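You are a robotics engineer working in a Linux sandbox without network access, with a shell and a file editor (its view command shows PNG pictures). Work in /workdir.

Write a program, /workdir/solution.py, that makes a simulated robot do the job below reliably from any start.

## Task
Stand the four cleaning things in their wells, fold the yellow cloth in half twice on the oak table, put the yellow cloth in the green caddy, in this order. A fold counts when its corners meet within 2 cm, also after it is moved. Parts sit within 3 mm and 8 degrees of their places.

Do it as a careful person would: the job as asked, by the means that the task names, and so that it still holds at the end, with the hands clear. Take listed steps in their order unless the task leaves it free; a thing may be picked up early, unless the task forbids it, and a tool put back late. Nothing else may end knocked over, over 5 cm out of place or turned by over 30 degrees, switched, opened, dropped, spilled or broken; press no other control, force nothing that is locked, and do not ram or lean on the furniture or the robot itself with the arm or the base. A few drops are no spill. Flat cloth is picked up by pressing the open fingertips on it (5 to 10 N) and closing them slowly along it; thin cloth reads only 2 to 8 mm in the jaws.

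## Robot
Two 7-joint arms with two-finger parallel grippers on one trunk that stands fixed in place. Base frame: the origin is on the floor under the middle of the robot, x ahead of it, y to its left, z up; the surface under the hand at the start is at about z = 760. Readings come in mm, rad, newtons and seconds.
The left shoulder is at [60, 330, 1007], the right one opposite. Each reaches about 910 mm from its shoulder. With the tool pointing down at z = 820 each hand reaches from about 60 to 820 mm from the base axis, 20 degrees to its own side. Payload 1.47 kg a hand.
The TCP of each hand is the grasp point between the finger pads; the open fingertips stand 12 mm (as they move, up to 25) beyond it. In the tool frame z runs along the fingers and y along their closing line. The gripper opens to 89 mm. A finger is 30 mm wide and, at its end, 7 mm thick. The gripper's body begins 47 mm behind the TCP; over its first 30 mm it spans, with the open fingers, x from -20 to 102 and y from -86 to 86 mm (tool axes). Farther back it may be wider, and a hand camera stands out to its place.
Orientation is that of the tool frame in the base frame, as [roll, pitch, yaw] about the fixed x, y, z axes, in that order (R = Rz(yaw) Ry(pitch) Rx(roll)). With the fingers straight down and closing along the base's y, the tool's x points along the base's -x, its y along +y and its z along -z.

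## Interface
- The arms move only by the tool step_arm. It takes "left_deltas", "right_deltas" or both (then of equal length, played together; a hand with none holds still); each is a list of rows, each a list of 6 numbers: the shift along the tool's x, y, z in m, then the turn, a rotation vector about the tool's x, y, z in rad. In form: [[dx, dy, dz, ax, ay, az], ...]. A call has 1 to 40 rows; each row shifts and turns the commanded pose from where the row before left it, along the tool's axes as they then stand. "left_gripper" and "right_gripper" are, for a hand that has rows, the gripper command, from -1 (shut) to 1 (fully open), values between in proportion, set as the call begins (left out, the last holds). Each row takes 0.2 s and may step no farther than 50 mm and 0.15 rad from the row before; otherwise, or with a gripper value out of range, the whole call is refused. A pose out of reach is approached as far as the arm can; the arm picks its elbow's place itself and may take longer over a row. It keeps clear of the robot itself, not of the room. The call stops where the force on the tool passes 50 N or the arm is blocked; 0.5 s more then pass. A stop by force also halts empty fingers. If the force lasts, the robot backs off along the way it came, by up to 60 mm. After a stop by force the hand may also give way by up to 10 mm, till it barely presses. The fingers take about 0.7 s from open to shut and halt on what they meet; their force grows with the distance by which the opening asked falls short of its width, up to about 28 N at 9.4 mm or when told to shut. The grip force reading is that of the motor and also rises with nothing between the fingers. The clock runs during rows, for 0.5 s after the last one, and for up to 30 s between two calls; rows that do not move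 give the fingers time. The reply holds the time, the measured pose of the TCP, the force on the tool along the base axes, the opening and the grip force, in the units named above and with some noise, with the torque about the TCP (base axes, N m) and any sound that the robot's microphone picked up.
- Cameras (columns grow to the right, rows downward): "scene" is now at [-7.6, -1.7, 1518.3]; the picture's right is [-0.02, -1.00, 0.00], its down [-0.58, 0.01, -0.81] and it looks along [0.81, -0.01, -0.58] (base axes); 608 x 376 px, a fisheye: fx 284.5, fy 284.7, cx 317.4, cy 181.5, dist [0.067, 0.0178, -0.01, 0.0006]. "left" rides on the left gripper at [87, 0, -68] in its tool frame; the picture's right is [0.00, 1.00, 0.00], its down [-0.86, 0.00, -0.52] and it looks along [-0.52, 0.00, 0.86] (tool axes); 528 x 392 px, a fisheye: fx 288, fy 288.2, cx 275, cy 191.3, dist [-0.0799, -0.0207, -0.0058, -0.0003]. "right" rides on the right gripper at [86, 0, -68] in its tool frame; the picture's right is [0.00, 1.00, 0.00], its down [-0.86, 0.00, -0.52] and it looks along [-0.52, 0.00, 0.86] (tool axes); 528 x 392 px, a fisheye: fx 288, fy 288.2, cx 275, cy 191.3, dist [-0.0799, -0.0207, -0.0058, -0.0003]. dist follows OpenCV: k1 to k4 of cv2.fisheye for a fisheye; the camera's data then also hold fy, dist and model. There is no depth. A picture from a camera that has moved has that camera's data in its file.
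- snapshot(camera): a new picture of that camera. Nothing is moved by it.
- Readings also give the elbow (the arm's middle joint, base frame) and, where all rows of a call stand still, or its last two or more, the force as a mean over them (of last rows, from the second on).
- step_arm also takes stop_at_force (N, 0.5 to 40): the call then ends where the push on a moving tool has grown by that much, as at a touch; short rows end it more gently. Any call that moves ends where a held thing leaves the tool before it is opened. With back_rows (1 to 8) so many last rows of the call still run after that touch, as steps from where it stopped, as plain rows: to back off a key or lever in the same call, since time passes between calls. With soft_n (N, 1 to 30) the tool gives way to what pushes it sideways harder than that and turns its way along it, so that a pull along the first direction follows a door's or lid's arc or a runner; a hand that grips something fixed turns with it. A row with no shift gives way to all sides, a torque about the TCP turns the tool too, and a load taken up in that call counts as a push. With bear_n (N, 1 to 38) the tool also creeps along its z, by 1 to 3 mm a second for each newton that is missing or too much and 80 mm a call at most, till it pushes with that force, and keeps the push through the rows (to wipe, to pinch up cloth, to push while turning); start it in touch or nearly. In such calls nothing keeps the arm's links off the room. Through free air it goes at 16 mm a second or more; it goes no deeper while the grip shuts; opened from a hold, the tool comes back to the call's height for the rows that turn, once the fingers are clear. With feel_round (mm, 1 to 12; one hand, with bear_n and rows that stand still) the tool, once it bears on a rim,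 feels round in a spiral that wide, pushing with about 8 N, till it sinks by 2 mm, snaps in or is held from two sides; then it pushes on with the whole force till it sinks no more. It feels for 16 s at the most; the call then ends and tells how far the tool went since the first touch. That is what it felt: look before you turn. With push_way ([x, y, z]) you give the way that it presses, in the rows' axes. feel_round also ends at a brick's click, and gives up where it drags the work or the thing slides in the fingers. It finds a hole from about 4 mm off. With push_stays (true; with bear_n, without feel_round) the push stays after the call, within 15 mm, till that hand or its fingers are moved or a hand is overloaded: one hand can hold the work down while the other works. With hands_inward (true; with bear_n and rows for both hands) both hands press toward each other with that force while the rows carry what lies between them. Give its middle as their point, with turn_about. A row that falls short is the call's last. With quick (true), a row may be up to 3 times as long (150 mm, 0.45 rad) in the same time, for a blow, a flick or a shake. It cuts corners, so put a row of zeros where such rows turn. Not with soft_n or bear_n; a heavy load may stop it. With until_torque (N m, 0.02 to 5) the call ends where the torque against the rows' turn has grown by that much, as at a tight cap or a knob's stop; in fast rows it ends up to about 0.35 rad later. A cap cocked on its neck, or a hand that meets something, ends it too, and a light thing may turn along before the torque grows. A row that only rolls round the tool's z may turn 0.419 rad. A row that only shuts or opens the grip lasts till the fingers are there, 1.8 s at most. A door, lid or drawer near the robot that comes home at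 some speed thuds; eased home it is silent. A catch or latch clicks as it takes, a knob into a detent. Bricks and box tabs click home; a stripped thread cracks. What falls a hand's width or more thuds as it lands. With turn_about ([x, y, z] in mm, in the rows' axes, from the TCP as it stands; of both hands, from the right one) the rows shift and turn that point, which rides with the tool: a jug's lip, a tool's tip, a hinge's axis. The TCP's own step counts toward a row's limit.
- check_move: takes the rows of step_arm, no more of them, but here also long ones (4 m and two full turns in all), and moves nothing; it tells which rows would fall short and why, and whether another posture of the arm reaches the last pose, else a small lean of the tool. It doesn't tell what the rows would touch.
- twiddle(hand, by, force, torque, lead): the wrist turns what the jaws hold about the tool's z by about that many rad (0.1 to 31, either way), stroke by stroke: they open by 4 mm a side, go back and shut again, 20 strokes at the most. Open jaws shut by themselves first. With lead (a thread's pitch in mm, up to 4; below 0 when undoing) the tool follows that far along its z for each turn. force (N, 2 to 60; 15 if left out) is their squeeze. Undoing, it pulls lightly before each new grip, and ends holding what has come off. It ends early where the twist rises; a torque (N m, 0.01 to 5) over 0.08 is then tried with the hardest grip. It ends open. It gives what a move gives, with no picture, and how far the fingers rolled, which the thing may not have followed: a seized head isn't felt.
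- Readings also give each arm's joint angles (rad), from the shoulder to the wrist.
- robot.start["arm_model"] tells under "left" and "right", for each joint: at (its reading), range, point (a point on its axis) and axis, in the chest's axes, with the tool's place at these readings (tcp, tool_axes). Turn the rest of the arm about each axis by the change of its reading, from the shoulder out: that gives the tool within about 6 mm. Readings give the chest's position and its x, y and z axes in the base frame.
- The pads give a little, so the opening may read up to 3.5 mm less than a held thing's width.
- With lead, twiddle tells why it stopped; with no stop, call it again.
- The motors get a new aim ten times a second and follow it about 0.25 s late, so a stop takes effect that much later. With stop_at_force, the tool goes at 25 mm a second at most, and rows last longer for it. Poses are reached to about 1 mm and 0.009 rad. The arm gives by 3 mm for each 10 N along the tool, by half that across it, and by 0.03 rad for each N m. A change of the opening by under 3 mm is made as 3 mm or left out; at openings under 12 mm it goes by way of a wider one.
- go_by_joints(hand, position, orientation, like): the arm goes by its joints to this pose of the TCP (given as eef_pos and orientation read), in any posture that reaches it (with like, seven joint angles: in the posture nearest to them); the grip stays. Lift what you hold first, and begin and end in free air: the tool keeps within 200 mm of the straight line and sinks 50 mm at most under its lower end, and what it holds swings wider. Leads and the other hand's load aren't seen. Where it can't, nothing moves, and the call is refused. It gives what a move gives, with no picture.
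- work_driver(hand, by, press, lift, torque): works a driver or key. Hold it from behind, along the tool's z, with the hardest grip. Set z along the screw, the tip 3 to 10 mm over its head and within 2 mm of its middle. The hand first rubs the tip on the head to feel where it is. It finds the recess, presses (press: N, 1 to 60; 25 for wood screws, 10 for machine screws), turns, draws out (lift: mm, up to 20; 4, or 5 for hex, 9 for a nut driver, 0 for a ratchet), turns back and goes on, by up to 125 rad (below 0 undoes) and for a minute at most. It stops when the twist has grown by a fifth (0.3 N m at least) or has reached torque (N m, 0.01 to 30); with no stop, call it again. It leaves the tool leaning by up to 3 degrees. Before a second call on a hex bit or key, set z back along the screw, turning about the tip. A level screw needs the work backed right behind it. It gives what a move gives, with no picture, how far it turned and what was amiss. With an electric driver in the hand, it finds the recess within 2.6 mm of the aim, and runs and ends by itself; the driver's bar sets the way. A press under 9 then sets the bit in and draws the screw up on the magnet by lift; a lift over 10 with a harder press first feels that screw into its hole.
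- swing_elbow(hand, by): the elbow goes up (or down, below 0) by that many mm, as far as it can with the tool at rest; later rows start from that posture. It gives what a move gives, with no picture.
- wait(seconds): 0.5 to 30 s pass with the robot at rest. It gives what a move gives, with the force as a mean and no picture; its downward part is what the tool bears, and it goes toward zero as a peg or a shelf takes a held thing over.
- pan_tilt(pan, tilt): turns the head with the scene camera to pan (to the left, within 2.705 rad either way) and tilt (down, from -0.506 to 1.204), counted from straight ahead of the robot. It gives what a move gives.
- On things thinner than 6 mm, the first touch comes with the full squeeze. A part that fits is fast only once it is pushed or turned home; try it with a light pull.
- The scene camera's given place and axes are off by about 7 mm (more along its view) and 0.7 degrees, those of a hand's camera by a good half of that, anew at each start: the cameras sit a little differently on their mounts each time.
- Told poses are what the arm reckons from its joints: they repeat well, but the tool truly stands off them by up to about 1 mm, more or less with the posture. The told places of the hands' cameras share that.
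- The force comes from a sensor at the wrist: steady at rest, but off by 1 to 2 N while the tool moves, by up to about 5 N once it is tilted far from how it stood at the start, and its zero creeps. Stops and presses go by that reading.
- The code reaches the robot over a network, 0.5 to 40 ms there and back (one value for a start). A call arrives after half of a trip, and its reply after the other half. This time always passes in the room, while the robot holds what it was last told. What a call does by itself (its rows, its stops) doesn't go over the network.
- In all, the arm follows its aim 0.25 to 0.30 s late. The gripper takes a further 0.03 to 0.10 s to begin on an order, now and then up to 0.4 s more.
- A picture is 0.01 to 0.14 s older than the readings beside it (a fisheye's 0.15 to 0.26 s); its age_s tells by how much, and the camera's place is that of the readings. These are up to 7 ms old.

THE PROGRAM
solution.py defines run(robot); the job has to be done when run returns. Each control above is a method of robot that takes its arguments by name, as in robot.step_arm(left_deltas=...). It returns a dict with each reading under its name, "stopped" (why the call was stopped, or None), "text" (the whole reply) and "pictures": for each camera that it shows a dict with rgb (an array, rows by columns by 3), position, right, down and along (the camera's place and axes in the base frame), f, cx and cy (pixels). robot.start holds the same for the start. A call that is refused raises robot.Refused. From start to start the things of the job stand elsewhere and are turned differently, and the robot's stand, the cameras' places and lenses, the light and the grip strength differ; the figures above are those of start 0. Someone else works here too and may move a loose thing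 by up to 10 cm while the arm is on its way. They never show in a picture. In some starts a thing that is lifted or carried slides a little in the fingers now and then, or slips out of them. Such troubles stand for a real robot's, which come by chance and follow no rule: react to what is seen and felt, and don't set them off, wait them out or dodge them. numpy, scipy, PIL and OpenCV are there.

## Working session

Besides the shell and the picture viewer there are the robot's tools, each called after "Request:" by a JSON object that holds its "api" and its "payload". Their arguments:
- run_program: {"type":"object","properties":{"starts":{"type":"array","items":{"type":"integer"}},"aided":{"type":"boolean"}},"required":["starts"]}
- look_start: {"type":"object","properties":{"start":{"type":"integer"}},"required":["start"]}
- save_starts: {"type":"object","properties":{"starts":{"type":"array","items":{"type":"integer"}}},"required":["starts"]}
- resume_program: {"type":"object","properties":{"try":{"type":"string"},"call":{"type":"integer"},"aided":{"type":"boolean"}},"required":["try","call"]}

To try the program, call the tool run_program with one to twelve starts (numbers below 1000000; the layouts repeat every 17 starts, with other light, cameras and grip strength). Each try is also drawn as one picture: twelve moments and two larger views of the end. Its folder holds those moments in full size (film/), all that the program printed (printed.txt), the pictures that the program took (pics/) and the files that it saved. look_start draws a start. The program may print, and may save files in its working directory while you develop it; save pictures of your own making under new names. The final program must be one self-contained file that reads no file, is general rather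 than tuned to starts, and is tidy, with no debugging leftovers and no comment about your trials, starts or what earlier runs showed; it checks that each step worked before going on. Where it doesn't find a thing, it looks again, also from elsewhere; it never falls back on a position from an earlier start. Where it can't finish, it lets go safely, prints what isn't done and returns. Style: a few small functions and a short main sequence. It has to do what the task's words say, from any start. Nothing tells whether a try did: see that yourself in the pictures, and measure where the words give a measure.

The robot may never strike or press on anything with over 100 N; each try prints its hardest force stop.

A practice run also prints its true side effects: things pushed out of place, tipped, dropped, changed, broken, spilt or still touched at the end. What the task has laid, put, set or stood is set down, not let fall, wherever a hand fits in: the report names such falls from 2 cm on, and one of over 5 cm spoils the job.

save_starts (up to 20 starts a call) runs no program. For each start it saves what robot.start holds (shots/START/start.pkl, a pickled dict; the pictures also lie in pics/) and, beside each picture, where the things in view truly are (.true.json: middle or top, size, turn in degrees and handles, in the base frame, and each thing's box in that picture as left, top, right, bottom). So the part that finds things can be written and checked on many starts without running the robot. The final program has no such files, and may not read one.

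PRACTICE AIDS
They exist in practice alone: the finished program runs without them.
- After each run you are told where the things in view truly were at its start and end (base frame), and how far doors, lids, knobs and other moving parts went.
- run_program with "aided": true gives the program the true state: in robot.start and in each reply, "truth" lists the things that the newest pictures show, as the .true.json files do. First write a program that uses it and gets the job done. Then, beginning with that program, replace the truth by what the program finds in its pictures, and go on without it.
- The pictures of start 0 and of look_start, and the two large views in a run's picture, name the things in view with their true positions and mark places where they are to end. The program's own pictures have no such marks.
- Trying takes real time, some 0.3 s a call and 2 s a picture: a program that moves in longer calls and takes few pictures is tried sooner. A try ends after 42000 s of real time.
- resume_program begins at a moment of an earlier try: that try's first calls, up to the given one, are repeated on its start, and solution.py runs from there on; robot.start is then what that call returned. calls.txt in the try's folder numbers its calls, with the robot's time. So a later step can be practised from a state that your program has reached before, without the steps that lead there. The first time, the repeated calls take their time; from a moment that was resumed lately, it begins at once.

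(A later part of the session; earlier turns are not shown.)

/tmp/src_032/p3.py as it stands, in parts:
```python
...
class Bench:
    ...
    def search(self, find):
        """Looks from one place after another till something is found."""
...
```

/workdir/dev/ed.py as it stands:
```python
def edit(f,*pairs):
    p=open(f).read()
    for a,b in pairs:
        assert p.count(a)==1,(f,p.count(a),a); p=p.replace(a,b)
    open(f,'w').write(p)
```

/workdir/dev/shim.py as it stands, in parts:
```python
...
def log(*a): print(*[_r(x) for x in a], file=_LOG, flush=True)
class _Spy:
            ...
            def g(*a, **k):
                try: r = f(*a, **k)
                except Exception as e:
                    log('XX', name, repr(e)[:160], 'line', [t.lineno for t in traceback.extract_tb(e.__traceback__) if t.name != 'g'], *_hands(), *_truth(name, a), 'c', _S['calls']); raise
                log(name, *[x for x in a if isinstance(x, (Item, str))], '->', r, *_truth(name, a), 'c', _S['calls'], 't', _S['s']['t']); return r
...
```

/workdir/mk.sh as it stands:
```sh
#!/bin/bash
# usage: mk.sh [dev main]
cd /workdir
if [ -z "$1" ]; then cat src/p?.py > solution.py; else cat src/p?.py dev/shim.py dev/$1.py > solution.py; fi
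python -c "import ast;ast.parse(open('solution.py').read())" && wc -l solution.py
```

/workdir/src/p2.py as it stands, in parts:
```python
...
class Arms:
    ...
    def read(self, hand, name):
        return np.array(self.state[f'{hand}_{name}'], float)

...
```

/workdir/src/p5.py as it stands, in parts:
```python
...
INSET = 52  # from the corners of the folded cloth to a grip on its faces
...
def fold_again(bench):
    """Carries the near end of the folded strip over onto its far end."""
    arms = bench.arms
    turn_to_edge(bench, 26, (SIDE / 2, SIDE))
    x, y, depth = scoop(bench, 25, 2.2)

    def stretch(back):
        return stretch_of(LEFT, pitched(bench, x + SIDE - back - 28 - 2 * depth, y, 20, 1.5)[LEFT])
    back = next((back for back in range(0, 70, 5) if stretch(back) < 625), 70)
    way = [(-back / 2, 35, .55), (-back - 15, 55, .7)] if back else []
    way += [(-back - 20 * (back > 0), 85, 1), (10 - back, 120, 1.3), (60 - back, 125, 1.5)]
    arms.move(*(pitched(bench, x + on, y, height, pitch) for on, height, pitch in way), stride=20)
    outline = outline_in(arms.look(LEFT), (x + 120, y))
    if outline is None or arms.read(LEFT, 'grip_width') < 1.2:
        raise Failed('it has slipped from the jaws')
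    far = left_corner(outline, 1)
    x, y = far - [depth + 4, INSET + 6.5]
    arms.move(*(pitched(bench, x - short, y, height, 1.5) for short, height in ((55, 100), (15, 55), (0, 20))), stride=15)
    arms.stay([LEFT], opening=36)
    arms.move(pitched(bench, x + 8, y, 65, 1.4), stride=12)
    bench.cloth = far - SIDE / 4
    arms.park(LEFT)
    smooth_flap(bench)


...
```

```bash
cd /workdir && python - <<'E'
exec(open('dev/ed.py').read())
edit('src/p5.py',("far - [depth + 4, INSET + 6.5]","far - [depth + 6.5, INSET + 6.5]"))
E
./mk.sh m4
```

```text
1429 solution.py
```

Request:
{"api": "run_program", "payload": {"starts": [144,154,165,166,167,168,169,170,171,172,173,174], "aided": true}}

```text
start 144: the program ran to its end; ended at 416 s after 261 calls; force stops 0; side effects: none; picture: runs/078_start144/film.png
truly, at the start (base frame, mm): green caddy middle [640.0, 100.0, 773.0], turned -86.0 degrees; screen spray middle [625.0, 379.0, 818.0], turned 126.0 degrees; alcohol bottle middle [735.0, 457.0, 805.0], turned -103.0 degrees; swab tube middle [537.0, 500.0, 804.0], turned 22.0 degrees; lens brush middle [742.0, 324.0, 805.0], turned -67.0 degrees; yellow cloth middle [684.0, -161.0, 776.0], its own corners [[696.0, -92.0, 765.0], [648.0, -161.0, 761.0], [686.0, -289.0, 767.0], [781.0, -112.0, 761.0]], 25% lying open; green caddy top [642.0, 71.0, 764.0], turned -86.0 degrees
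truly, at the end (base frame, mm): green caddy middle [641.0, 100.0, 773.0], turned -86.0 degrees; screen spray middle [702.0, 198.0, 822.0], turned 125.0 degrees; alcohol bottle middle [646.0, 195.0, 809.0], turned -109.0 degrees; swab tube middle [598.0, 191.0, 808.0], turned 5.0 degrees; lens brush middle [557.0, 189.0, 809.0], turned -82.0 degrees; yellow cloth middle [650.0, 71.0, 772.0], its own corners [[593.0, -7.0, 765.0], [597.0, 5.0, 772.0], [591.0, -5.0, 767.0], [595.0, -9.0, 766.0]], 23% lying open; oak table top [1020.0, -320.0, 760.0], turned -90.0 degrees; green caddy top [642.0, 71.0, 764.0], turned -86.0 degrees; cover screw middle [665.0, -638.0, 799.0], turned -94.0 degrees; cover screw middle [705.0, -641.0, 799.0], turned -94.0 degrees; cross screwdriver middle [555.0, -730.0, 775.0], turned -88.0 degrees; brick cover middle [680.0, -715.0, 797.0], turned -94.0 degrees; fan tester switch middle [805.0, 58.0, 788.0], turned to -9.0 degrees (shut -9.0, open 9.0); mains connector middle [815.0, 173.0, 767.0], turned 0.0 degrees; grey power brick middle [680.0, -715.0, 777.0], turned -94.0 degrees; fan tester middle [841.0, 50.0, 776.0], turned -90.0 degrees
truly, parts that move: fan tester switch turns from -9 (shut) to 9 (open) degrees: -9 at the start, -9 to -9 on the way, -9 at the end; current dial turns from 0 (shut) to 240 (open) degrees: -0 at the start, -0 to -0 on the way, -0 at the end; load switch turns from -9 (shut) to 9 (open) degrees: -9 at the start, -9 to -9 on the way, -9 at the end; quiet fan rotor turns from 0 (shut) to 360 (open) degrees: 0 at the start, 0 to 0 on the way, 0 at the end
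Done.

start 154: the program ran to its end; ended at 390 s after 256 calls; force stops 0; side effects: none; picture: runs/078_start154/film.png
truly, at the start (base frame, mm): green caddy middle [561.0, 137.0, 773.0], turned 74.0 degrees; screen spray middle [745.0, 388.0, 818.0], turned -130.0 degrees; alcohol bottle middle [471.0, 366.0, 805.0], turned 39.0 degrees; swab tube middle [521.0, 478.0, 804.0], turned 45.0 degrees; lens brush middle [592.0, 329.0, 805.0], turned -108.0 degrees; yellow cloth middle [640.0, -189.0, 777.0], its own corners [[630.0, -119.0, 775.0], [603.0, -195.0, 761.0], [634.0, -328.0, 761.0], [720.0, -107.0, 761.0]], 31% lying open; green caddy top [569.0, 165.0, 764.0], turned 74.0 degrees
truly, at the end (base frame, mm): green caddy middle [561.0, 137.0, 773.0], turned 74.0 degrees; screen spray middle [473.0, 64.0, 822.0], turned -169.0 degrees; alcohol bottle middle [525.0, 49.0, 809.0], turned 11.0 degrees; swab tube middle [571.0, 36.0, 808.0], turned 6.0 degrees; lens brush middle [611.0, 25.0, 809.0], turned -129.0 degrees; yellow cloth middle [572.0, 164.0, 773.0], its own corners [[492.0, 116.0, 768.0], [503.0, 120.0, 786.0], [494.0, 111.0, 780.0], [495.0, 111.0, 778.0]], 24% lying open; oak table top [970.0, -320.0, 760.0], turned -90.0 degrees; green caddy top [569.0, 165.0, 764.0], turned 74.0 degrees; cover screw middle [615.0, -638.0, 799.0], turned -94.0 degrees; cover screw middle [655.0, -641.0, 799.0], turned -94.0 degrees; brick cover middle [630.0, -715.0, 797.0], turned -94.0 degrees; cross screwdriver middle [505.0, -730.0, 775.0], turned -88.0 degrees; grey power brick middle [630.0, -715.0, 777.0], turned -94.0 degrees; cover screw middle [605.0, -790.0, 799.0], turned -94.0 degrees; mains connector middle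 [765.0, 173.0, 767.0], turned 0.0 degrees; cover screw middle [644.0, -792.0, 799.0], turned -94.0 degrees
truly, parts that move: fan tester switch turns from -9 (shut) to 9 (open) degrees: -9 at the start, -9 to -9 on the way, -9 at the end; load switch turns from -9 (shut) to 9 (open) degrees: -9 at the start, -9 to -9 on the way, -9 at the end; current dial turns from 0 (shut) to 240 (open) degrees: -0 at the start, -0 to -0 on the way, -0 at the end; quiet fan rotor turns from 0 (shut) to 360 (open) degrees: 0 at the start, 0 to 0 on the way, 0 at the end
Done.

start 165: the program ran to its end; ended at 396 s after 254 calls; force stops 0; side effects: none; picture: runs/078_start165/film.png
truly, at the start (base frame, mm): green caddy middle [568.0, -21.0, 773.0], turned -81.0 degrees; screen spray middle [751.0, 321.0, 818.0], turned 107.0 degrees; alcohol bottle middle [546.0, 352.0, 805.0], turned 34.0 degrees; swab tube middle [536.0, 206.0, 804.0], turned 127.0 degrees; lens brush middle [669.0, 215.0, 805.0], turned -100.0 degrees; yellow cloth middle [608.0, -329.0, 776.0], its own corners [[602.0, -260.0, 770.0], [571.0, -327.0, 761.0], [608.0, -451.0, 764.0], [700.0, -263.0, 761.0]], 27% lying open; green caddy top [573.0, -50.0, 764.0], turned -81.0 degrees; fan tester switch middle [755.0, -42.0, 788.0], turned to -9.0 degrees (shut -9.0, open 9.0)
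truly, at the end (base frame, mm): green caddy middle [570.0, -22.0, 773.0], turned -81.0 degrees; screen spray middle [620.0, 81.0, 822.0], turned 118.0 degrees; alcohol bottle middle [566.0, 72.0, 809.0], turned 39.0 degrees; swab tube middle [518.0, 64.0, 808.0], turned 147.0 degrees; lens brush middle [477.0, 58.0, 809.0], turned -105.0 degrees; yellow cloth middle [588.0, -68.0, 775.0], its own corners [[526.0, -138.0, 765.0], [527.0, -122.0, 774.0], [518.0, -132.0, 768.0], [525.0, -135.0, 767.0]], 23% lying open; oak table top [970.0, -420.0, 760.0], turned -90.0 degrees; green caddy top [574.0, -51.0, 764.0], turned -81.0 degrees; cover screw middle [615.0, -738.0, 799.0], turned -94.0 degrees; cover screw middle [655.0, -741.0, 799.0], turned -94.0 degrees; fan tester switch middle [755.0, -42.0, 788.0], turned to -9.0 degrees (shut -9.0, open 9.0); mains connector middle [765.0, 73.0, 767.0], turned 0.0 degrees; parts dish middle [765.0, -590.0, 770.0], turned -90.0 degrees; fan tester middle [790.0, -50.0, 776.0], turned -90.0 degrees; brick cover middle [630.0, -815.0, 797.0], turned -94.0 degrees; cross screwdriver middle [505.0, -830.0, 775.0], turned -88.0 degrees
truly, parts that move: fan tester switch turns from -9 (shut) to 9 (open) degrees: -9 at the start, -9 to -9 on the way, -9 at the end; current dial turns from 0 (shut) to 240 (open) degrees: -0 at the start, -0 to -0 on the way, -0 at the end; load switch turns from -9 (shut) to 9 (open) degrees: -9 at the start, -9 to -9 on the way, -9 at the end; power block switch turns from -9 (shut) to 9 (open) degrees: -9 at the start, -9 to -9 on the way, -9 at the end; blower rotor turns from 0 (shut) to 360 (open) degrees: 0 at the start, 0 to 0 on the way, 0 at the end
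Done.

start 166: the program ran to its end; ended at 384 s after 253 calls; force stops 0; side effects: none; picture: runs/078_start166/film.png
truly, at the start (base frame, mm): green caddy middle [546.0, 8.0, 773.0], turned -89.0 degrees; screen spray middle [439.0, 278.0, 818.0], turned 171.0 degrees; alcohol bottle middle [774.0, 129.0, 805.0], turned 175.0 degrees; swab tube middle [584.0, 246.0, 804.0], turned 39.0 degrees; lens brush middle [687.0, 153.0, 805.0], turned -61.0 degrees; yellow cloth middle [590.0, -317.0, 776.0], its own corners [[612.0, -248.0, 761.0], [553.0, -302.0, 761.0], [550.0, -438.0, 761.0], [698.0, -287.0, 761.0]], 27% lying open; green caddy top [546.0, -21.0, 764.0], turned -89.0 degrees; fan tester switch middle [705.0, -92.0, 788.0], turned to -9.0 degrees (shut -9.0, open 9.0); fan tester middle [740.0, -100.0, 776.0], turned -90.0 degrees
truly, at the end (base frame, mm): green caddy middle [546.0, 7.0, 773.0], turned -89.0 degrees; screen spray middle [611.0, 102.0, 822.0], turned -177.0 degrees; alcohol bottle middle [555.0, 100.0, 809.0], turned -166.0 degrees; swab tube middle [508.0, 100.0, 808.0], turned 47.0 degrees; lens brush middle [467.0, 99.0, 809.0], turned -41.0 degrees; yellow cloth middle [555.0, -31.0, 775.0], its own corners [[490.0, -98.0, 770.0], [494.0, -85.0, 776.0], [484.0, -93.0, 777.0], [490.0, -99.0, 772.0]], 23% lying open; oak table top [920.0, -470.0, 760.0], turned -90.0 degrees; green caddy top [547.0, -22.0, 764.0], turned -89.0 degrees; mains connector middle [715.0, 23.0, 767.0], turned 0.0 degrees; parts dish middle [715.0, -640.0, 770.0], turned -90.0 degrees; cover screw middle [565.0, -788.0, 799.0], turned -94.0 degrees; cover screw middle [605.0, -791.0, 799.0], turned -94.0 degrees;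 fan tester switch middle [705.0, -92.0, 788.0], turned to -9.0 degrees (shut -9.0, open 9.0); fan tester middle [740.0, -100.0, 776.0], turned -90.0 degrees; load switch middle [829.0, 31.0, 818.0], turned to -9.0 degrees (shut -9.0, open 9.0); current dial middle [827.0, -27.0, 825.0], turned to -0.0 degrees (shut 0.0, open 240.0)
truly, parts that move: fan tester switch turns from -9 (shut) to 9 (open) degrees: -9 at the start, -9 to -9 on the way, -9 at the end; load switch turns from -9 (shut) to 9 (open) degrees: -9 at the start, -9 to -9 on the way, -9 at the end; current dial turns from 0 (shut) to 240 (open) degrees: -0 at the start, -0 to -0 on the way, -0 at the end; quiet fan rotor turns from 0 (shut) to 360 (open) degrees: 0 at the start, 0 to 0 on the way, 0 at the end
Done.

start 167: the program ran to its end; ended at 390 s after 246 calls; force stops 0; side effects: none; picture: runs/078_start167/film.png
truly, at the start (base frame, mm): green caddy middle [554.0, 6.0, 773.0], turned 180.0 degrees; screen spray middle [444.0, 238.0, 818.0], turned 29.0 degrees; alcohol bottle middle [561.0, 195.0, 805.0], turned -46.0 degrees; swab tube middle [701.0, 206.0, 804.0], turned 26.0 degrees; lens brush middle [645.0, 172.0, 805.0], turned -75.0 degrees; yellow cloth middle [550.0, -303.0, 774.0], its own corners [[583.0, -238.0, 767.0], [514.0, -280.0, 761.0], [488.0, -410.0, 761.0], [656.0, -278.0, 761.0]], 28% lying open; green caddy top [525.0, 6.0, 764.0], turned 180.0 degrees; fan tester switch middle [705.0, -142.0, 788.0], turned to -9.0 degrees (shut -9.0, open 9.0); fan tester middle [740.0, -150.0, 776.0], turned -90.0 degrees
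truly, at the end (base frame, mm): green caddy middle [554.0, 6.0, 773.0], turned 180.0 degrees; screen spray middle [649.0, -60.0, 822.0], turned -47.0 degrees; alcohol bottle middle [649.0, -5.0, 809.0], turned -121.0 degrees; swab tube middle [649.0, 42.0, 808.0], turned -49.0 degrees; lens brush middle [649.0, 84.0, 809.0], turned 55.0 degrees; yellow cloth middle [518.0, 1.0, 774.0], its own corners [[458.0, 65.0, 771.0], [463.0, 63.0, 782.0], [456.0, 72.0, 782.0], [457.0, 71.0, 777.0]], 23% lying open; oak table top [920.0, -520.0, 760.0], turned -90.0 degrees; green caddy top [525.0, 6.0, 764.0], turned 180.0 degrees; mains connector middle [715.0, -27.0, 767.0], turned 0.0 degrees; parts dish middle [715.0, -690.0, 770.0], turned -90.0 degrees; fan tester switch middle [705.0, -142.0, 788.0], turned to -9.0 degrees (shut -9.0, open 9.0); cover screw middle [565.0, -838.0, 799.0], turned -94.0 degrees; load switch middle [829.0, -19.0, 818.0], turned to -9.0 degrees (shut -9.0, open 9.0); cover screw middle [605.0, -841.0, 799.0], turned -94.0 degrees; current dial middle [827.0, -77.0, 825.0], turned to -0.0 degrees (shut 0.0, open 240.0); fan tester middle [740.0, -150.0, 776.0], turned -90.0 degrees
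truly, parts that move: fan tester switch turns from -9 (shut) to 9 (open) degrees: -9 at the start, -9 to -9 on the way, -9 at the end; load switch turns from -9 (shut) to 9 (open) degrees: -9 at the start, -9 to -9 on the way, -9 at the end; current dial turns from 0 (shut) to 240 (open) degrees: -0 at the start, -0 to -0 on the way, -0 at the end; power block switch turns from -9 (shut) to 9 (open) degrees: -9 at the start, -9 to -9 on the way, -9 at the end; quiet fan rotor turns from 0 (shut) to 360 (open) degrees: 0 at the start, 0 to 0 on the way, 0 at the end
Done.

start 168: the program ran to its end; ended at 369 s after 237 calls; force stops 2, the hardest at 50 N; side effects: none; picture: runs/078_start168/film.png
truly, at the start (base frame, mm): green caddy middle [571.0, 46.0, 773.0], turned -87.0 degrees; screen spray middle [623.0, 341.0, 818.0], turned 77.0 degrees; alcohol bottle middle [566.0, 255.0, 805.0], turned 153.0 degrees; swab tube middle [761.0, 267.0, 804.0], turned -140.0 degrees; lens brush middle [802.0, 322.0, 805.0], turned -115.0 degrees; yellow cloth middle [579.0, -235.0, 776.0], its own corners [[555.0, -160.0, 761.0], [535.0, -248.0, 761.0], [624.0, -362.0, 761.0], [650.0, -136.0, 761.0]], 29% lying open; green caddy top [573.0, 17.0, 764.0], turned -87.0 degrees
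truly, at the end (base frame, mm): green caddy middle [576.0, 46.0, 773.0], turned -87.0 degrees; screen spray middle [639.0, 142.0, 822.0], turned 75.0 degrees; alcohol bottle middle [583.0, 140.0, 809.0], turned -125.0 degrees; swab tube middle [535.0, 138.0, 808.0], turned -132.0 degrees; lens brush middle [494.0, 136.0, 809.0], turned 169.0 degrees; yellow cloth middle [587.0, 14.0, 773.0], its own corners [[527.0, -53.0, 765.0], [532.0, -49.0, 772.0], [521.0, -56.0, 769.0], [524.0, -53.0, 767.0]], 23% lying open; oak table top [970.0, -420.0, 760.0], turned -90.0 degrees; green caddy top [577.0, 17.0, 764.0], turned -87.0 degrees; cover screw middle [615.0, -738.0, 799.0], turned -94.0 degrees; cover screw middle [655.0, -741.0, 799.0], turned -94.0 degrees; mains connector middle [765.0, 74.0, 767.0], turned 0.0 degrees; fan tester switch middle [755.0, -42.0, 788.0], turned to -9.0 degrees (shut -9.0, open 9.0); parts dish middle [765.0, -590.0, 770.0], turned -90.0 degrees; brick cover middle [630.0, -815.0, 797.0], turned -94.0 degrees; fan tester middle [790.0, -50.0, 776.0], turned -90.0 degrees; cross screwdriver middle [505.0, -830.0, 775.0], turned -88.0 degrees
truly, parts that move: fan tester switch turns from -9 (shut) to 9 (open) degrees: -9 at the start, -9 to -9 on the way, -9 at the end; current dial turns from 0 (shut) to 240 (open) degrees: -0 at the start, -0 to -0 on the way, -0 at the end; load switch turns from -9 (shut) to 9 (open) degrees: -9 at the start, -9 to -9 on the way, -9 at the end; power block switch turns from -9 (shut) to 9 (open) degrees: -9 at the start, -9 to -9 on the way, -9 at the end
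Done.

start 169: the program ran to its end; ended at 383 s after 248 calls; force stops 0; side effects: none; picture: runs/078_start169/film.png
truly, at the start (base frame, mm): green caddy middle [585.0, 153.0, 773.0], turned -90.0 degrees; screen spray middle [722.0, 419.0, 818.0], turned 24.0 degrees; alcohol bottle middle [572.0, 388.0, 805.0], turned 172.0 degrees; swab tube middle [737.0, 303.0, 804.0], turned 143.0 degrees; lens brush middle [657.0, 381.0, 805.0], turned -113.0 degrees; yellow cloth middle [564.0, -162.0, 775.0], its own corners [[593.0, -96.0, 765.0], [531.0, -148.0, 761.0], [517.0, -283.0, 761.0], [671.0, -125.0, 761.0]], 29% lying open; green caddy top [585.0, 124.0, 764.0], turned -90.0 degrees; fan tester switch middle [755.0, 8.0, 788.0], turned to -9.0 degrees (shut -9.0, open 9.0); fan tester middle [790.0, 0.0, 776.0], turned -90.0 degrees
truly, at the end (base frame, mm): green caddy middle [586.0, 153.0, 773.0], turned -90.0 degrees; screen spray middle [653.0, 246.0, 822.0], turned 17.0 degrees; alcohol bottle middle [598.0, 246.0, 809.0], turned 167.0 degrees; swab tube middle [549.0, 246.0, 808.0], turned 170.0 degrees; lens brush middle [509.0, 246.0, 809.0], turned 8.0 degrees; yellow cloth middle [585.0, 127.0, 773.0], its own corners [[522.0, 65.0, 770.0], [532.0, 57.0, 774.0], [523.0, 50.0, 775.0], [521.0, 64.0, 773.0]], 23% lying open; oak table top [970.0, -370.0, 760.0], turned -90.0 degrees; green caddy top [586.0, 124.0, 764.0], turned -90.0 degrees; cover screw middle [615.0, -688.0, 799.0], turned -94.0 degrees; cover screw middle [655.0, -691.0, 799.0], turned -94.0 degrees; brick cover middle [630.0, -765.0, 797.0], turned -94.0 degrees; cross screwdriver middle [505.0, -780.0, 775.0], turned -88.0 degrees; mains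 connector middle [765.0, 123.0, 767.0], turned 0.0 degrees; grey power brick middle [630.0, -765.0, 777.0], turned -94.0 degrees; parts dish middle [765.0, -540.0, 770.0], turned -90.0 degrees; fan tester switch middle [755.0, 8.0, 788.0], turned to -9.0 degrees (shut -9.0, open 9.0)
truly, parts that move: fan tester switch turns from -9 (shut) to 9 (open) degrees: -9 at the start, -9 to -9 on the way, -9 at the end; load switch turns from -9 (shut) to 9 (open) degrees: -9 at the start, -9 to -9 on the way, -9 at the end; current dial turns from 0 (shut) to 240 (open) degrees: -0 at the start, -0 to -0 on the way, -0 at the end
Done.

start 170: the program ran to its end; ended at 497 s after 319 calls; force stops 0; side effects: none; picture: runs/078_start170/film.png
truly, at the start (base frame, mm): green caddy middle [556.0, 246.0, 773.0], turned -87.0 degrees; screen spray middle [718.0, 230.0, 818.0], turned 180.0 degrees; alcohol bottle middle [601.0, 478.0, 805.0], turned -126.0 degrees; swab tube middle [761.0, 456.0, 804.0], turned 131.0 degrees; lens brush middle [615.0, 419.0, 805.0], turned -114.0 degrees; yellow cloth middle [586.0, -189.0, 775.0], its own corners [[614.0, -121.0, 767.0], [551.0, -170.0, 761.0], [543.0, -313.0, 761.0], [700.0, -167.0, 762.0]], 27% lying open; green caddy top [557.0, 217.0, 764.0], turned -87.0 degrees; fan tester switch middle [755.0, 58.0, 788.0], turned to -9.0 degrees (shut -9.0, open 9.0); fan tester middle [790.0, 50.0, 776.0], turned -90.0 degrees
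truly, at the end (base frame, mm): green caddy middle [557.0, 246.0, 773.0], turned -88.0 degrees; screen spray middle [618.0, 342.0, 822.0], turned -169.0 degrees; alcohol bottle middle [563.0, 341.0, 809.0], turned -141.0 degrees; swab tube middle [516.0, 338.0, 808.0], turned 122.0 degrees; lens brush middle [475.0, 336.0, 809.0], turned -35.0 degrees; yellow cloth middle [558.0, 217.0, 774.0], its own corners [[502.0, 144.0, 774.0], [506.0, 149.0, 783.0], [499.0, 143.0, 778.0], [503.0, 143.0, 776.0]], 22% lying open; green caddy top [558.0, 217.0, 764.0], turned -88.0 degrees; cover screw middle [615.0, -638.0, 799.0], turned -94.0 degrees; cover screw middle [655.0, -641.0, 799.0], turned -94.0 degrees; brick cover middle [630.0, -715.0, 797.0], turned -94.0 degrees; cross screwdriver middle [505.0, -730.0, 775.0], turned -88.0 degrees; grey power brick middle [630.0, -715.0, 777.0], turned -94.0 degrees; cover screw middle [605.0, -789.0, 799.0], turned -94.0 degrees; cover screw middle [645.0, -792.0, 799.0], turned -94.0 degrees; parts dish middle [765.0, -490.0, 770.0], turned -90.0 degrees; mains connector middle [765.0, 174.0, 767.0], turned 0.0 degrees
truly, parts that move: fan tester switch turns from -9 (shut) to 9 (open) degrees: -9 at the start, -9 to -9 on the way, -9 at the end; current dial turns from 0 (shut) to 240 (open) degrees: -0 at the start, -0 to -0 on the way, -0 at the end; load switch turns from -9 (shut) to 9 (open) degrees: -9 at the start, -9 to -9 on the way, -9 at the end; blower rotor turns from 0 (shut) to 360 (open) degrees: 0 at the start, 0 to 0 on the way, 0 at the end; quiet fan rotor turns from 0 (shut) to 360 (open) degrees: 0 at the start, 0 to 0 on the way, 0 at the end
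Done.

start 171: the program ran to its end; ended at 383 s after 253 calls; force stops 0; side effects: none; picture: runs/078_start171/film.png
truly, at the start (base frame, mm): green caddy middle [561.0, 137.0, 773.0], turned 74.0 degrees; screen spray middle [745.0, 388.0, 818.0], turned -130.0 degrees; alcohol bottle middle [471.0, 366.0, 805.0], turned 39.0 degrees; swab tube middle [521.0, 478.0, 804.0], turned 45.0 degrees; lens brush middle [592.0, 329.0, 805.0], turned -108.0 degrees; yellow cloth middle [640.0, -189.0, 777.0], its own corners [[630.0, -119.0, 775.0], [603.0, -195.0, 761.0], [634.0, -328.0, 761.0], [720.0, -107.0, 761.0]], 31% lying open; green caddy top [569.0, 165.0, 764.0], turned 74.0 degrees; fan tester switch middle [755.0, 58.0, 788.0], turned to -9.0 degrees (shut -9.0, open 9.0); fan tester middle [791.0, 50.0, 776.0], turned -90.0 degrees
truly, at the end (base frame, mm): green caddy middle [561.0, 137.0, 773.0], turned 74.0 degrees; screen spray middle [472.0, 64.0, 822.0], turned -168.0 degrees; alcohol bottle middle [525.0, 50.0, 809.0], turned 10.0 degrees; swab tube middle [571.0, 37.0, 808.0], turned 12.0 degrees; lens brush middle [609.0, 25.0, 809.0], turned -128.0 degrees; yellow cloth middle [578.0, 163.0, 772.0], its own corners [[502.0, 111.0, 765.0], [504.0, 120.0, 774.0], [492.0, 112.0, 769.0], [499.0, 110.0, 767.0]], 24% lying open; oak table top [970.0, -320.0, 760.0], turned -90.0 degrees; green caddy top [569.0, 165.0, 764.0], turned 74.0 degrees; cover screw middle [615.0, -638.0, 799.0], turned -94.0 degrees; cover screw middle [655.0, -641.0, 799.0], turned -94.0 degrees; brick cover middle [630.0, -715.0, 797.0], turned -94.0 degrees; cross screwdriver middle [505.0, -730.0, 775.0], turned -88.0 degrees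; grey power brick middle [630.0, -715.0, 777.0], turned -94.0 degrees; cover screw middle [605.0, -790.0, 799.0], turned -94.0 degrees; mains connector middle [765.0, 173.0, 767.0], turned 0.0 degrees; cover screw middle [644.0, -792.0, 799.0], turned -94.0 degrees
truly, parts that move: fan tester switch turns from -9 (shut) to 9 (open) degrees: -9 at the start, -9 to -9 on the way, -9 at the end; current dial turns from 0 (shut) to 240 (open) degrees: -0 at the start, -0 to -0 on the way, -0 at the end; load switch turns from -9 (shut) to 9 (open) degrees: -9 at the start, -9 to -9 on the way, -9 at the end; quiet fan rotor turns from 0 (shut) to 360 (open) degrees: 0 at the start, 0 to 0 on the way, 0 at the end
Done.

start 172: the program ran to its end; ended at 399 s after 257 calls; force stops 0; side effects: none; picture: runs/078_start172/film.png
truly, at the start (base frame, mm): green caddy middle [591.0, 18.0, 773.0], turned -105.0 degrees; screen spray middle [544.0, 333.0, 818.0], turned 149.0 degrees; alcohol bottle middle [539.0, 224.0, 805.0], turned -149.0 degrees; swab tube middle [726.0, 286.0, 804.0], turned 84.0 degrees; lens brush middle [788.0, 270.0, 805.0], turned -53.0 degrees; yellow cloth middle [547.0, -363.0, 775.0], its own corners [[544.0, -278.0, 767.0], [511.0, -359.0, 761.0], [529.0, -490.0, 761.0], [638.0, -295.0, 761.0]], 29% lying open; green caddy top [584.0, -10.0, 764.0], turned -105.0 degrees
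truly, at the end (base frame, mm): green caddy middle [593.0, 18.0, 773.0], turned -105.0 degrees; screen spray middle [681.0, 91.0, 822.0], turned 129.0 degrees; alcohol bottle middle [628.0, 106.0, 809.0], turned -117.0 degrees; swab tube middle [582.0, 118.0, 808.0], turned 57.0 degrees; lens brush middle [542.0, 129.0, 809.0], turned -97.0 degrees; yellow cloth middle [588.0, -21.0, 775.0], its own corners [[510.0, -62.0, 765.0], [512.0, -55.0, 773.0], [499.0, -62.0, 769.0], [505.0, -62.0, 765.0]], 23% lying open; oak table top [970.0, -470.0, 760.0], turned -90.0 degrees; green caddy top [585.0, -10.0, 764.0], turned -105.0 degrees; mains connector middle [765.0, 23.0, 767.0], turned 0.0 degrees; cover screw middle [615.0, -788.0, 799.0], turned -94.0 degrees; fan tester switch middle [755.0, -92.0, 788.0], turned to -9.0 degrees (shut -9.0, open 9.0); cover screw middle [655.0, -791.0, 799.0], turned -94.0 degrees; parts dish middle [765.0, -640.0, 770.0], turned -90.0 degrees; load switch middle [879.0, 31.0, 818.0], turned to -9.0 degrees (shut -9.0, open 9.0); fan tester middle [790.0, -100.0, 776.0], turned -90.0 degrees; current dial middle [877.0, -27.0, 825.0], turned to -0.0 degrees (shut 0.0, open 240.0)
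truly, parts that move: fan tester switch turns from -9 (shut) to 9 (open) degrees: -9 at the start, -9 to -9 on the way, -9 at the end; load switch turns from -9 (shut) to 9 (open) degrees: -9 at the start, -9 to -9 on the way, -9 at the end; current dial turns from 0 (shut) to 240 (open) degrees: -0 at the start, -0 to -0 on the way, -0 at the end; power block switch turns from -9 (shut) to 9 (open) degrees: -9 at the start, -9 to -9 on the way, -9 at the end; quiet fan rotor turns from 0 (shut) to 360 (open) degrees: 0 at the start, 0 to 0 on the way, 0 at the end
Done.

start 173: the program ran to its end; ended at 411 s after 257 calls; force stops 0; side effects: none; picture: runs/078_start173/film.png
truly, at the start (base frame, mm): green caddy middle [554.0, 147.0, 773.0], turned -94.0 degrees; screen spray middle [693.0, 365.0, 818.0], turned -27.0 degrees; alcohol bottle middle [568.0, 331.0, 805.0], turned 143.0 degrees; swab tube middle [456.0, 327.0, 804.0], turned -67.0 degrees; lens brush middle [595.0, 384.0, 805.0], turned -98.0 degrees; yellow cloth middle [502.0, -245.0, 777.0], its own corners [[535.0, -168.0, 771.0], [476.0, -237.0, 761.0], [454.0, -360.0, 761.0], [599.0, -231.0, 761.0]], 24% lying open; green caddy top [552.0, 118.0, 764.0], turned -94.0 degrees; fan tester switch middle [705.0, 8.0, 788.0], turned to -9.0 degrees (shut -9.0, open 9.0); fan tester middle [740.0, 0.0, 776.0], turned -90.0 degrees; mains connector middle [715.0, 123.0, 767.0], turned 0.0 degrees; fan tester battery middle [782.0, 0.0, 771.0], turned -90.0 degrees
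truly, at the end (base frame, mm): green caddy middle [554.0, 147.0, 773.0], turned -94.0 degrees; screen spray middle [627.0, 236.0, 822.0], turned -40.0 degrees; alcohol bottle middle [572.0, 240.0, 809.0], turned -142.0 degrees; swab tube middle [524.0, 244.0, 808.0], turned -43.0 degrees; lens brush middle [483.0, 246.0, 809.0], turned 124.0 degrees; yellow cloth middle [552.0, 115.0, 773.0], its own corners [[487.0, 46.0, 765.0], [497.0, 49.0, 774.0], [488.0, 48.0, 768.0], [489.0, 44.0, 766.0]], 24% lying open; oak table top [920.0, -370.0, 760.0], turned -90.0 degrees; green caddy top [552.0, 118.0, 764.0], turned -94.0 degrees; cover screw middle [565.0, -688.0, 799.0], turned -94.0 degrees; cover screw middle [605.0, -691.0, 799.0], turned -94.0 degrees; brick cover middle [580.0, -765.0, 797.0], turned -94.0 degrees; parts dish middle [715.0, -540.0, 770.0], turned -90.0 degrees; mains connector middle [715.0, 123.0, 767.0], turned 0.0 degrees; grey power brick middle [580.0, -765.0, 777.0], turned -94.0 degrees; cross screwdriver middle [455.0, -780.0, 775.0], turned -88.0 degrees; fan tester switch middle [705.0, 8.0, 788.0], turned to -9.0 degrees (shut -9.0, open 9.0)
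truly, parts that move: fan tester switch turns from -9 (shut) to 9 (open) degrees: -9 at the start, -9 to -9 on the way, -9 at the end; current dial turns from 0 (shut) to 240 (open) degrees: -0 at the start, -0 to -0 on the way, -0 at the end; load switch turns from -9 (shut) to 9 (open) degrees: -9 at the start, -9 to -9 on the way, -9 at the end; quiet fan rotor turns from 0 (shut) to 360 (open) degrees: 0 at the start, 0 to 0 on the way, 0 at the end; blower rotor turns from 0 (shut) to 360 (open) degrees: 0 at the start, 0 to 0 on the way, 0 at the end
Done.

start 174: the program ran to its end; ended at 394 s after 253 calls; force stops 0; side effects: none; picture: runs/078_start174/film.png
truly, at the start (base frame, mm): green caddy middle [454.0, 161.0, 773.0], turned -90.0 degrees; screen spray middle [701.0, 235.0, 818.0], turned 43.0 degrees; alcohol bottle middle [397.0, 371.0, 805.0], turned -63.0 degrees; swab tube middle [456.0, 377.0, 804.0], turned -136.0 degrees; lens brush middle [696.0, 388.0, 805.0], turned -99.0 degrees; yellow cloth middle [473.0, -270.0, 777.0], its own corners [[504.0, -208.0, 761.0], [432.0, -256.0, 761.0], [405.0, -385.0, 761.0], [579.0, -250.0, 761.0]], 27% lying open; green caddy top [454.0, 132.0, 764.0], turned -90.0 degrees; fan tester switch middle [655.0, 8.0, 788.0], turned to -9.0 degrees (shut -9.0, open 9.0); fan tester middle [690.0, 0.0, 776.0], turned -90.0 degrees; mains connector middle [665.0, 123.0, 767.0], turned 0.0 degrees
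truly, at the end (base frame, mm): green caddy middle [455.0, 161.0, 773.0], turned -91.0 degrees; screen spray middle [523.0, 254.0, 822.0], turned 52.0 degrees; alcohol bottle middle [468.0, 254.0, 809.0], turned -106.0 degrees; swab tube middle [419.0, 256.0, 808.0], turned -149.0 degrees; lens brush middle [378.0, 256.0, 809.0], turned -141.0 degrees; yellow cloth middle [465.0, 129.0, 774.0], its own corners [[406.0, 58.0, 765.0], [402.0, 75.0, 775.0], [397.0, 64.0, 777.0], [404.0, 56.0, 767.0]], 22% lying open; oak table top [870.0, -370.0, 760.0], turned -90.0 degrees; green caddy top [455.0, 132.0, 764.0], turned -91.0 degrees; cover screw middle [515.0, -688.0, 799.0], turned -94.0 degrees; cover screw middle [555.0, -691.0, 799.0], turned -94.0 degrees; parts dish middle [665.0, -540.0, 770.0], turned -90.0 degrees; brick cover middle [530.0, -765.0, 797.0], turned -94.0 degrees; grey power brick middle [530.0, -765.0, 777.0], turned -94.0 degrees; mains connector middle [665.0, 123.0, 767.0], turned 0.0 degrees; cross screwdriver middle [405.0, -780.0, 775.0], turned -88.0 degrees; case screw middle [759.0, -393.0, 802.0], turned -62.0 degrees
truly, parts that move: fan tester switch turns from -9 (shut) to 9 (open) degrees: -9 at the start, -9 to -9 on the way, -9 at the end; load switch turns from -9 (shut) to 9 (open) degrees: -9 at the start, -9 to -9 on the way, -9 at the end; current dial turns from 0 (shut) to 240 (open) degrees: -0 at the start, -0 to -0 on the way, -0 at the end; power block switch turns from -9 (shut) to 9 (open) degrees: -9 at the start, -9 to -9 on the way, -9 at the end; blower rotor turns from 0 (shut) to 360 (open) degrees: 0 at the start, 0 to 0 on the way, 0 at the end
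Done.
```

```bash
cd /workdir; python dev/offs.py 78 | cut -c1-170; for d in runs/078_*; do echo $d $(cat $d/printed.txt | head -3) $(grep -cE "XX|EXC" $d/log.txt); done
```

```text
start legs(L,R)    w       | f1: 3-0    2-1  | fold2 rel 1: 2 / 3 / 0   | stack edge rel 1 (same frame) w | final rel 1  max
144 1x[116.7, 114.4] 3.9 3.9 |   4  -4    4  -7|   5   4   11  -2   10  -5|   6   4   11  -3   10  -5|4.4|   7  10    3  14    5  12 max 15
154 1x[116.2, 116.0] 3.6 3.9 |   0  -7    5  -7|   6   5    8  -1    7  -2|   6   5    7  -1    6  -1|4.5|   6  11    5  11    9   7 max 21
165 1x[116.6, 115.2] 4.0 4.0 |   1  -6    5 -10|   9   6    8  -3   10  -7|   9   6    8  -3   10  -6|4.0|  10   8    4  13    3  16 max 18
166 1x[118.2, 116.0] 4.4 4.0 |   3  -4    4  -6|   4   7    8  -1    6  -4|   4   7    8   0    7  -3|4.4|  10   8    4  14    4  13 max 15
167 1x[115.9, 116.1] 3.5 3.2 |   3  -4    9  -8|   8   8    7   0    6  -2|   8   9    7   1    6  -2|4.5|   9   7    8   6    2   5 max 13
168 1x[117.4, 114.7] 3.9 3.9 |   1  -2    7  -6|   6   7    0   0   -1  -4|   5   8    0   0   -2  -2|3.9|  11   6    8   4    5   4 max 13
169 1x[116.5, 113.7] 4.0 3.2 |   2  -4    6  -8|   8   6   -7   3   -6   0|   8   6   -7   4   -7   1|4.5|   9   7   11  -7   10  -8 max 16
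170 1x[116.6, 113.8] 4.4 3.2 |   4  -3    6  -8|   7   6    7   1    6  -3|   7   7    7   1    6  -2|4.4|   7   6    3   6    4   5 max 11
171 1x[118.0, 115.8] 4.0 3.2 |   3  -3    5  -8|   6   7    6   0    7  -6|   7   7    6  -2    6  -5|4.0|   9  11    2  11   -1   9 max 15
172 1x[117.0, 114.9] 3.6 3.2 |   2  -2   10  -8|   7  10    4   3    2  -1|   7  10    3   4    2   0|4.4|  11  10    5   9    0   7 max 15
173 1x[117.0, 116.0] 3.5 4.1 |   1   1    2  -1|   2   2    6   0    3  -4|   2   4    6   0    3  -3|4.3|   9   2    8   6   10   4 max 14
174 1x[117.5, 115.4] 3.6 3.2 |   2  -7    2  -8|   8   4   14  -6   14 -10|   6   4   14  -4   13  -9|4.0|   5  11   -2  19   -4  17 max 21
runs/078_start144 Done. 0
runs/078_start154 Done. 0
runs/078_start165 Done. 0
runs/078_start166 Done. 0
runs/078_start167 Done. 0
runs/078_start168 Done. 0
runs/078_start169 Done. 0
runs/078_start170 Done. 0
runs/078_start171 Done. 0
runs/078_start172 Done. 0
runs/078_start173 Done. 0
runs/078_start174 Done. 0
```

```bash
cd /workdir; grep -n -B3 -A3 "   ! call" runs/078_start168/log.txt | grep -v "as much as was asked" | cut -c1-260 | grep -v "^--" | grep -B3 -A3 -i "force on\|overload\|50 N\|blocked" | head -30
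python - <<'E'
import glob,re,json,numpy as np
print('start edge-x  corner est - true0/true3 | held: true0-x true3-x (y) | far est - true1/true2 | final 0-1')
for d in sorted(glob.glob('runs/078_*')+glob.glob('runs/066_*')):
    L=open(d+'/log.txt').read()
    if 'fold_again ->' not in L: continue
    a=L.split('fold_once ->')[1]
    sq=re.findall(r'square_up -> (\[.*?\]) T (\[\[.*?\]\])',a.split('fold_again ->')[0])[-1]; c,T=[np.array(json.loads(x)) for x in sq]
    sc=re.search(r'scoop -> (\[.*?\]) T (\[\[.*?\]\])',a); g,H=[np.array(json.loads(x)) for x in sc.groups()]
    F=np.array(json.loads(re.search(r'has_flap.*\n(?:.*\n)*?fold_again -> None T (\[\[.*?\]\])',a)[1]))
    print(d[5:],'g %.0f depth %.1f'%(g[0],g[2]),'est-true',(c[0]-T[[0,3],0]).round(),'z',T[[0,3],2],'held',(g[0]-H[[0,3],0]).round(),'=> ',(F[[0,3],0]-F[1,0]),(F[2,0]-F[1,0]))
E
```

```text
2-fit_mount -> [2.04, -2.37, -3.23, -0.77, -1.12, -0.27] c 21 t 22.0
3-   shut 17.6 27.5
4-pick_item lens brush -> [0.3, '.'] T [784.0, 321.0, 969.0] 1 c 34 t 52.8
5:   ! call 41 ['stop_at_force'] stopped in row 17 (left hand): the force on the tool passed its limit at 50 N (the readings are from after the l[490.0, 135.1, 814.2] F[-0.4, -0.5, 0.6] w17.6 
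6:   ! call 42 [] stopped in row 1 (left hand): the force on the tool passed its limit at 50 N (the readings are from after the  l[490.4, 134.5, 818.2] F[1.5, -1.0, 1.8] w31.6 
7-insert_item lens brush -> True T [492.0, 135.0, 809.0] 0 c 43 t 68.5
8-in_well lens brush -> True T [492.0, 135.0, 809.0] 0 c 46 t 70.9
9-   shut 24.2 28.5
start edge-x  corner est - true0/true3 | held: true0-x true3-x (y) | far est - true1/true2 | final 0-1
066_start141 g 389 depth 33.4 est-true [ 2. -3.] z [756 767] held [30. 23.] =>  [7 7] 6
066_start151 g 437 depth 29.0 est-true [ 2. -2.] z [755 763] held [28. 22.] =>  [6 5] 5
066_start152 g 439 depth 26.0 est-true [6. 0.] z [758 763] held [27. 20.] =>  [ 9 10] 6
066_start153 g 439 depth 26.5 est-true [ 4. -0.] z [757 763] held [26. 21.] =>  [ 9 10] 8
066_start154 g 439 depth 26.0 est-true [ 2. -1.] z [758 763] held [23. 20.] =>  [14 15] 15
066_start156 g 390 depth 25.0 est-true [4. 3.] z [756 762] held [25. 22.] =>  [4 6] 2
066_start157 g 341 depth 29.5 est-true [ 2. -0.] z [757 762] held [27. 22.] =>  [ 8 10] 8
066_start158 g 389 depth 25.5 est-true [ 6. -8.] z [757 771] held [26. 10.] =>  [7 1] 7
066_start159 g 390 depth 30.9 est-true [ 1. -8.] z [757 777] held [27. 14.] =>  [4 6] 4
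066_start163 g 440 depth 26.5 est-true [ 4. -4.] z [757 765] held [27. 17.] =>  [9 8] 6
066_start164 g 438 depth 29.7 est-true [ 2. -2.] z [759 766] held [27. 19.] =>  [2 6] 6
078_start144 g 489 depth 25.0 est-true [4. 0.] z [758 762] held [25. 21.] =>  [10 11] 5
078_start154 g 438 depth 25.5 est-true [ 4. -2.] z [757 773] held [25. 15.] =>  [7 8] 6
078_start165 g 435 depth 25.5 est-true [ 4. -0.] z [755 762] held [24. 17.] =>  [10  8] 9
078_start166 g 388 depth 24.0 est-true [ 4. -0.] z [760 764] held [22. 16.] =>  [6 8] 4
078_start167 g 386 depth 23.9 est-true [4. 0.] z [759 763] held [21. 16.] =>  [6 7] 8
078_start168 g 439 depth 26.9 est-true [-1. -2.] z [757 761] held [23. 20.] =>  [-1  0] 6
078_start169 g 439 depth 28.5 est-true [-0. -4.] z [760 764] held [22. 17.] =>  [-6 -7] 8
078_start170 g 438 depth 29.0 est-true [3. 0.] z [757 764] held [28. 24.] =>  [6 7] 7
078_start171 g 439 depth 25.5 est-true [4. 0.] z [757 764] held [24. 20.] =>  [7 6] 6
078_start172 g 435 depth 28.7 est-true [ 0. -0.] z [754 760] held [24. 23.] =>  [2 4] 7
078_start173 g 391 depth 26.0 est-true [2. 3.] z [757 762] held [22. 21.] =>  [3 6] 2
078_start174 g 341 depth 26.0 est-true [ 4. -3.] z [757 763] held [27. 20.] =>  [14 14] 8
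```

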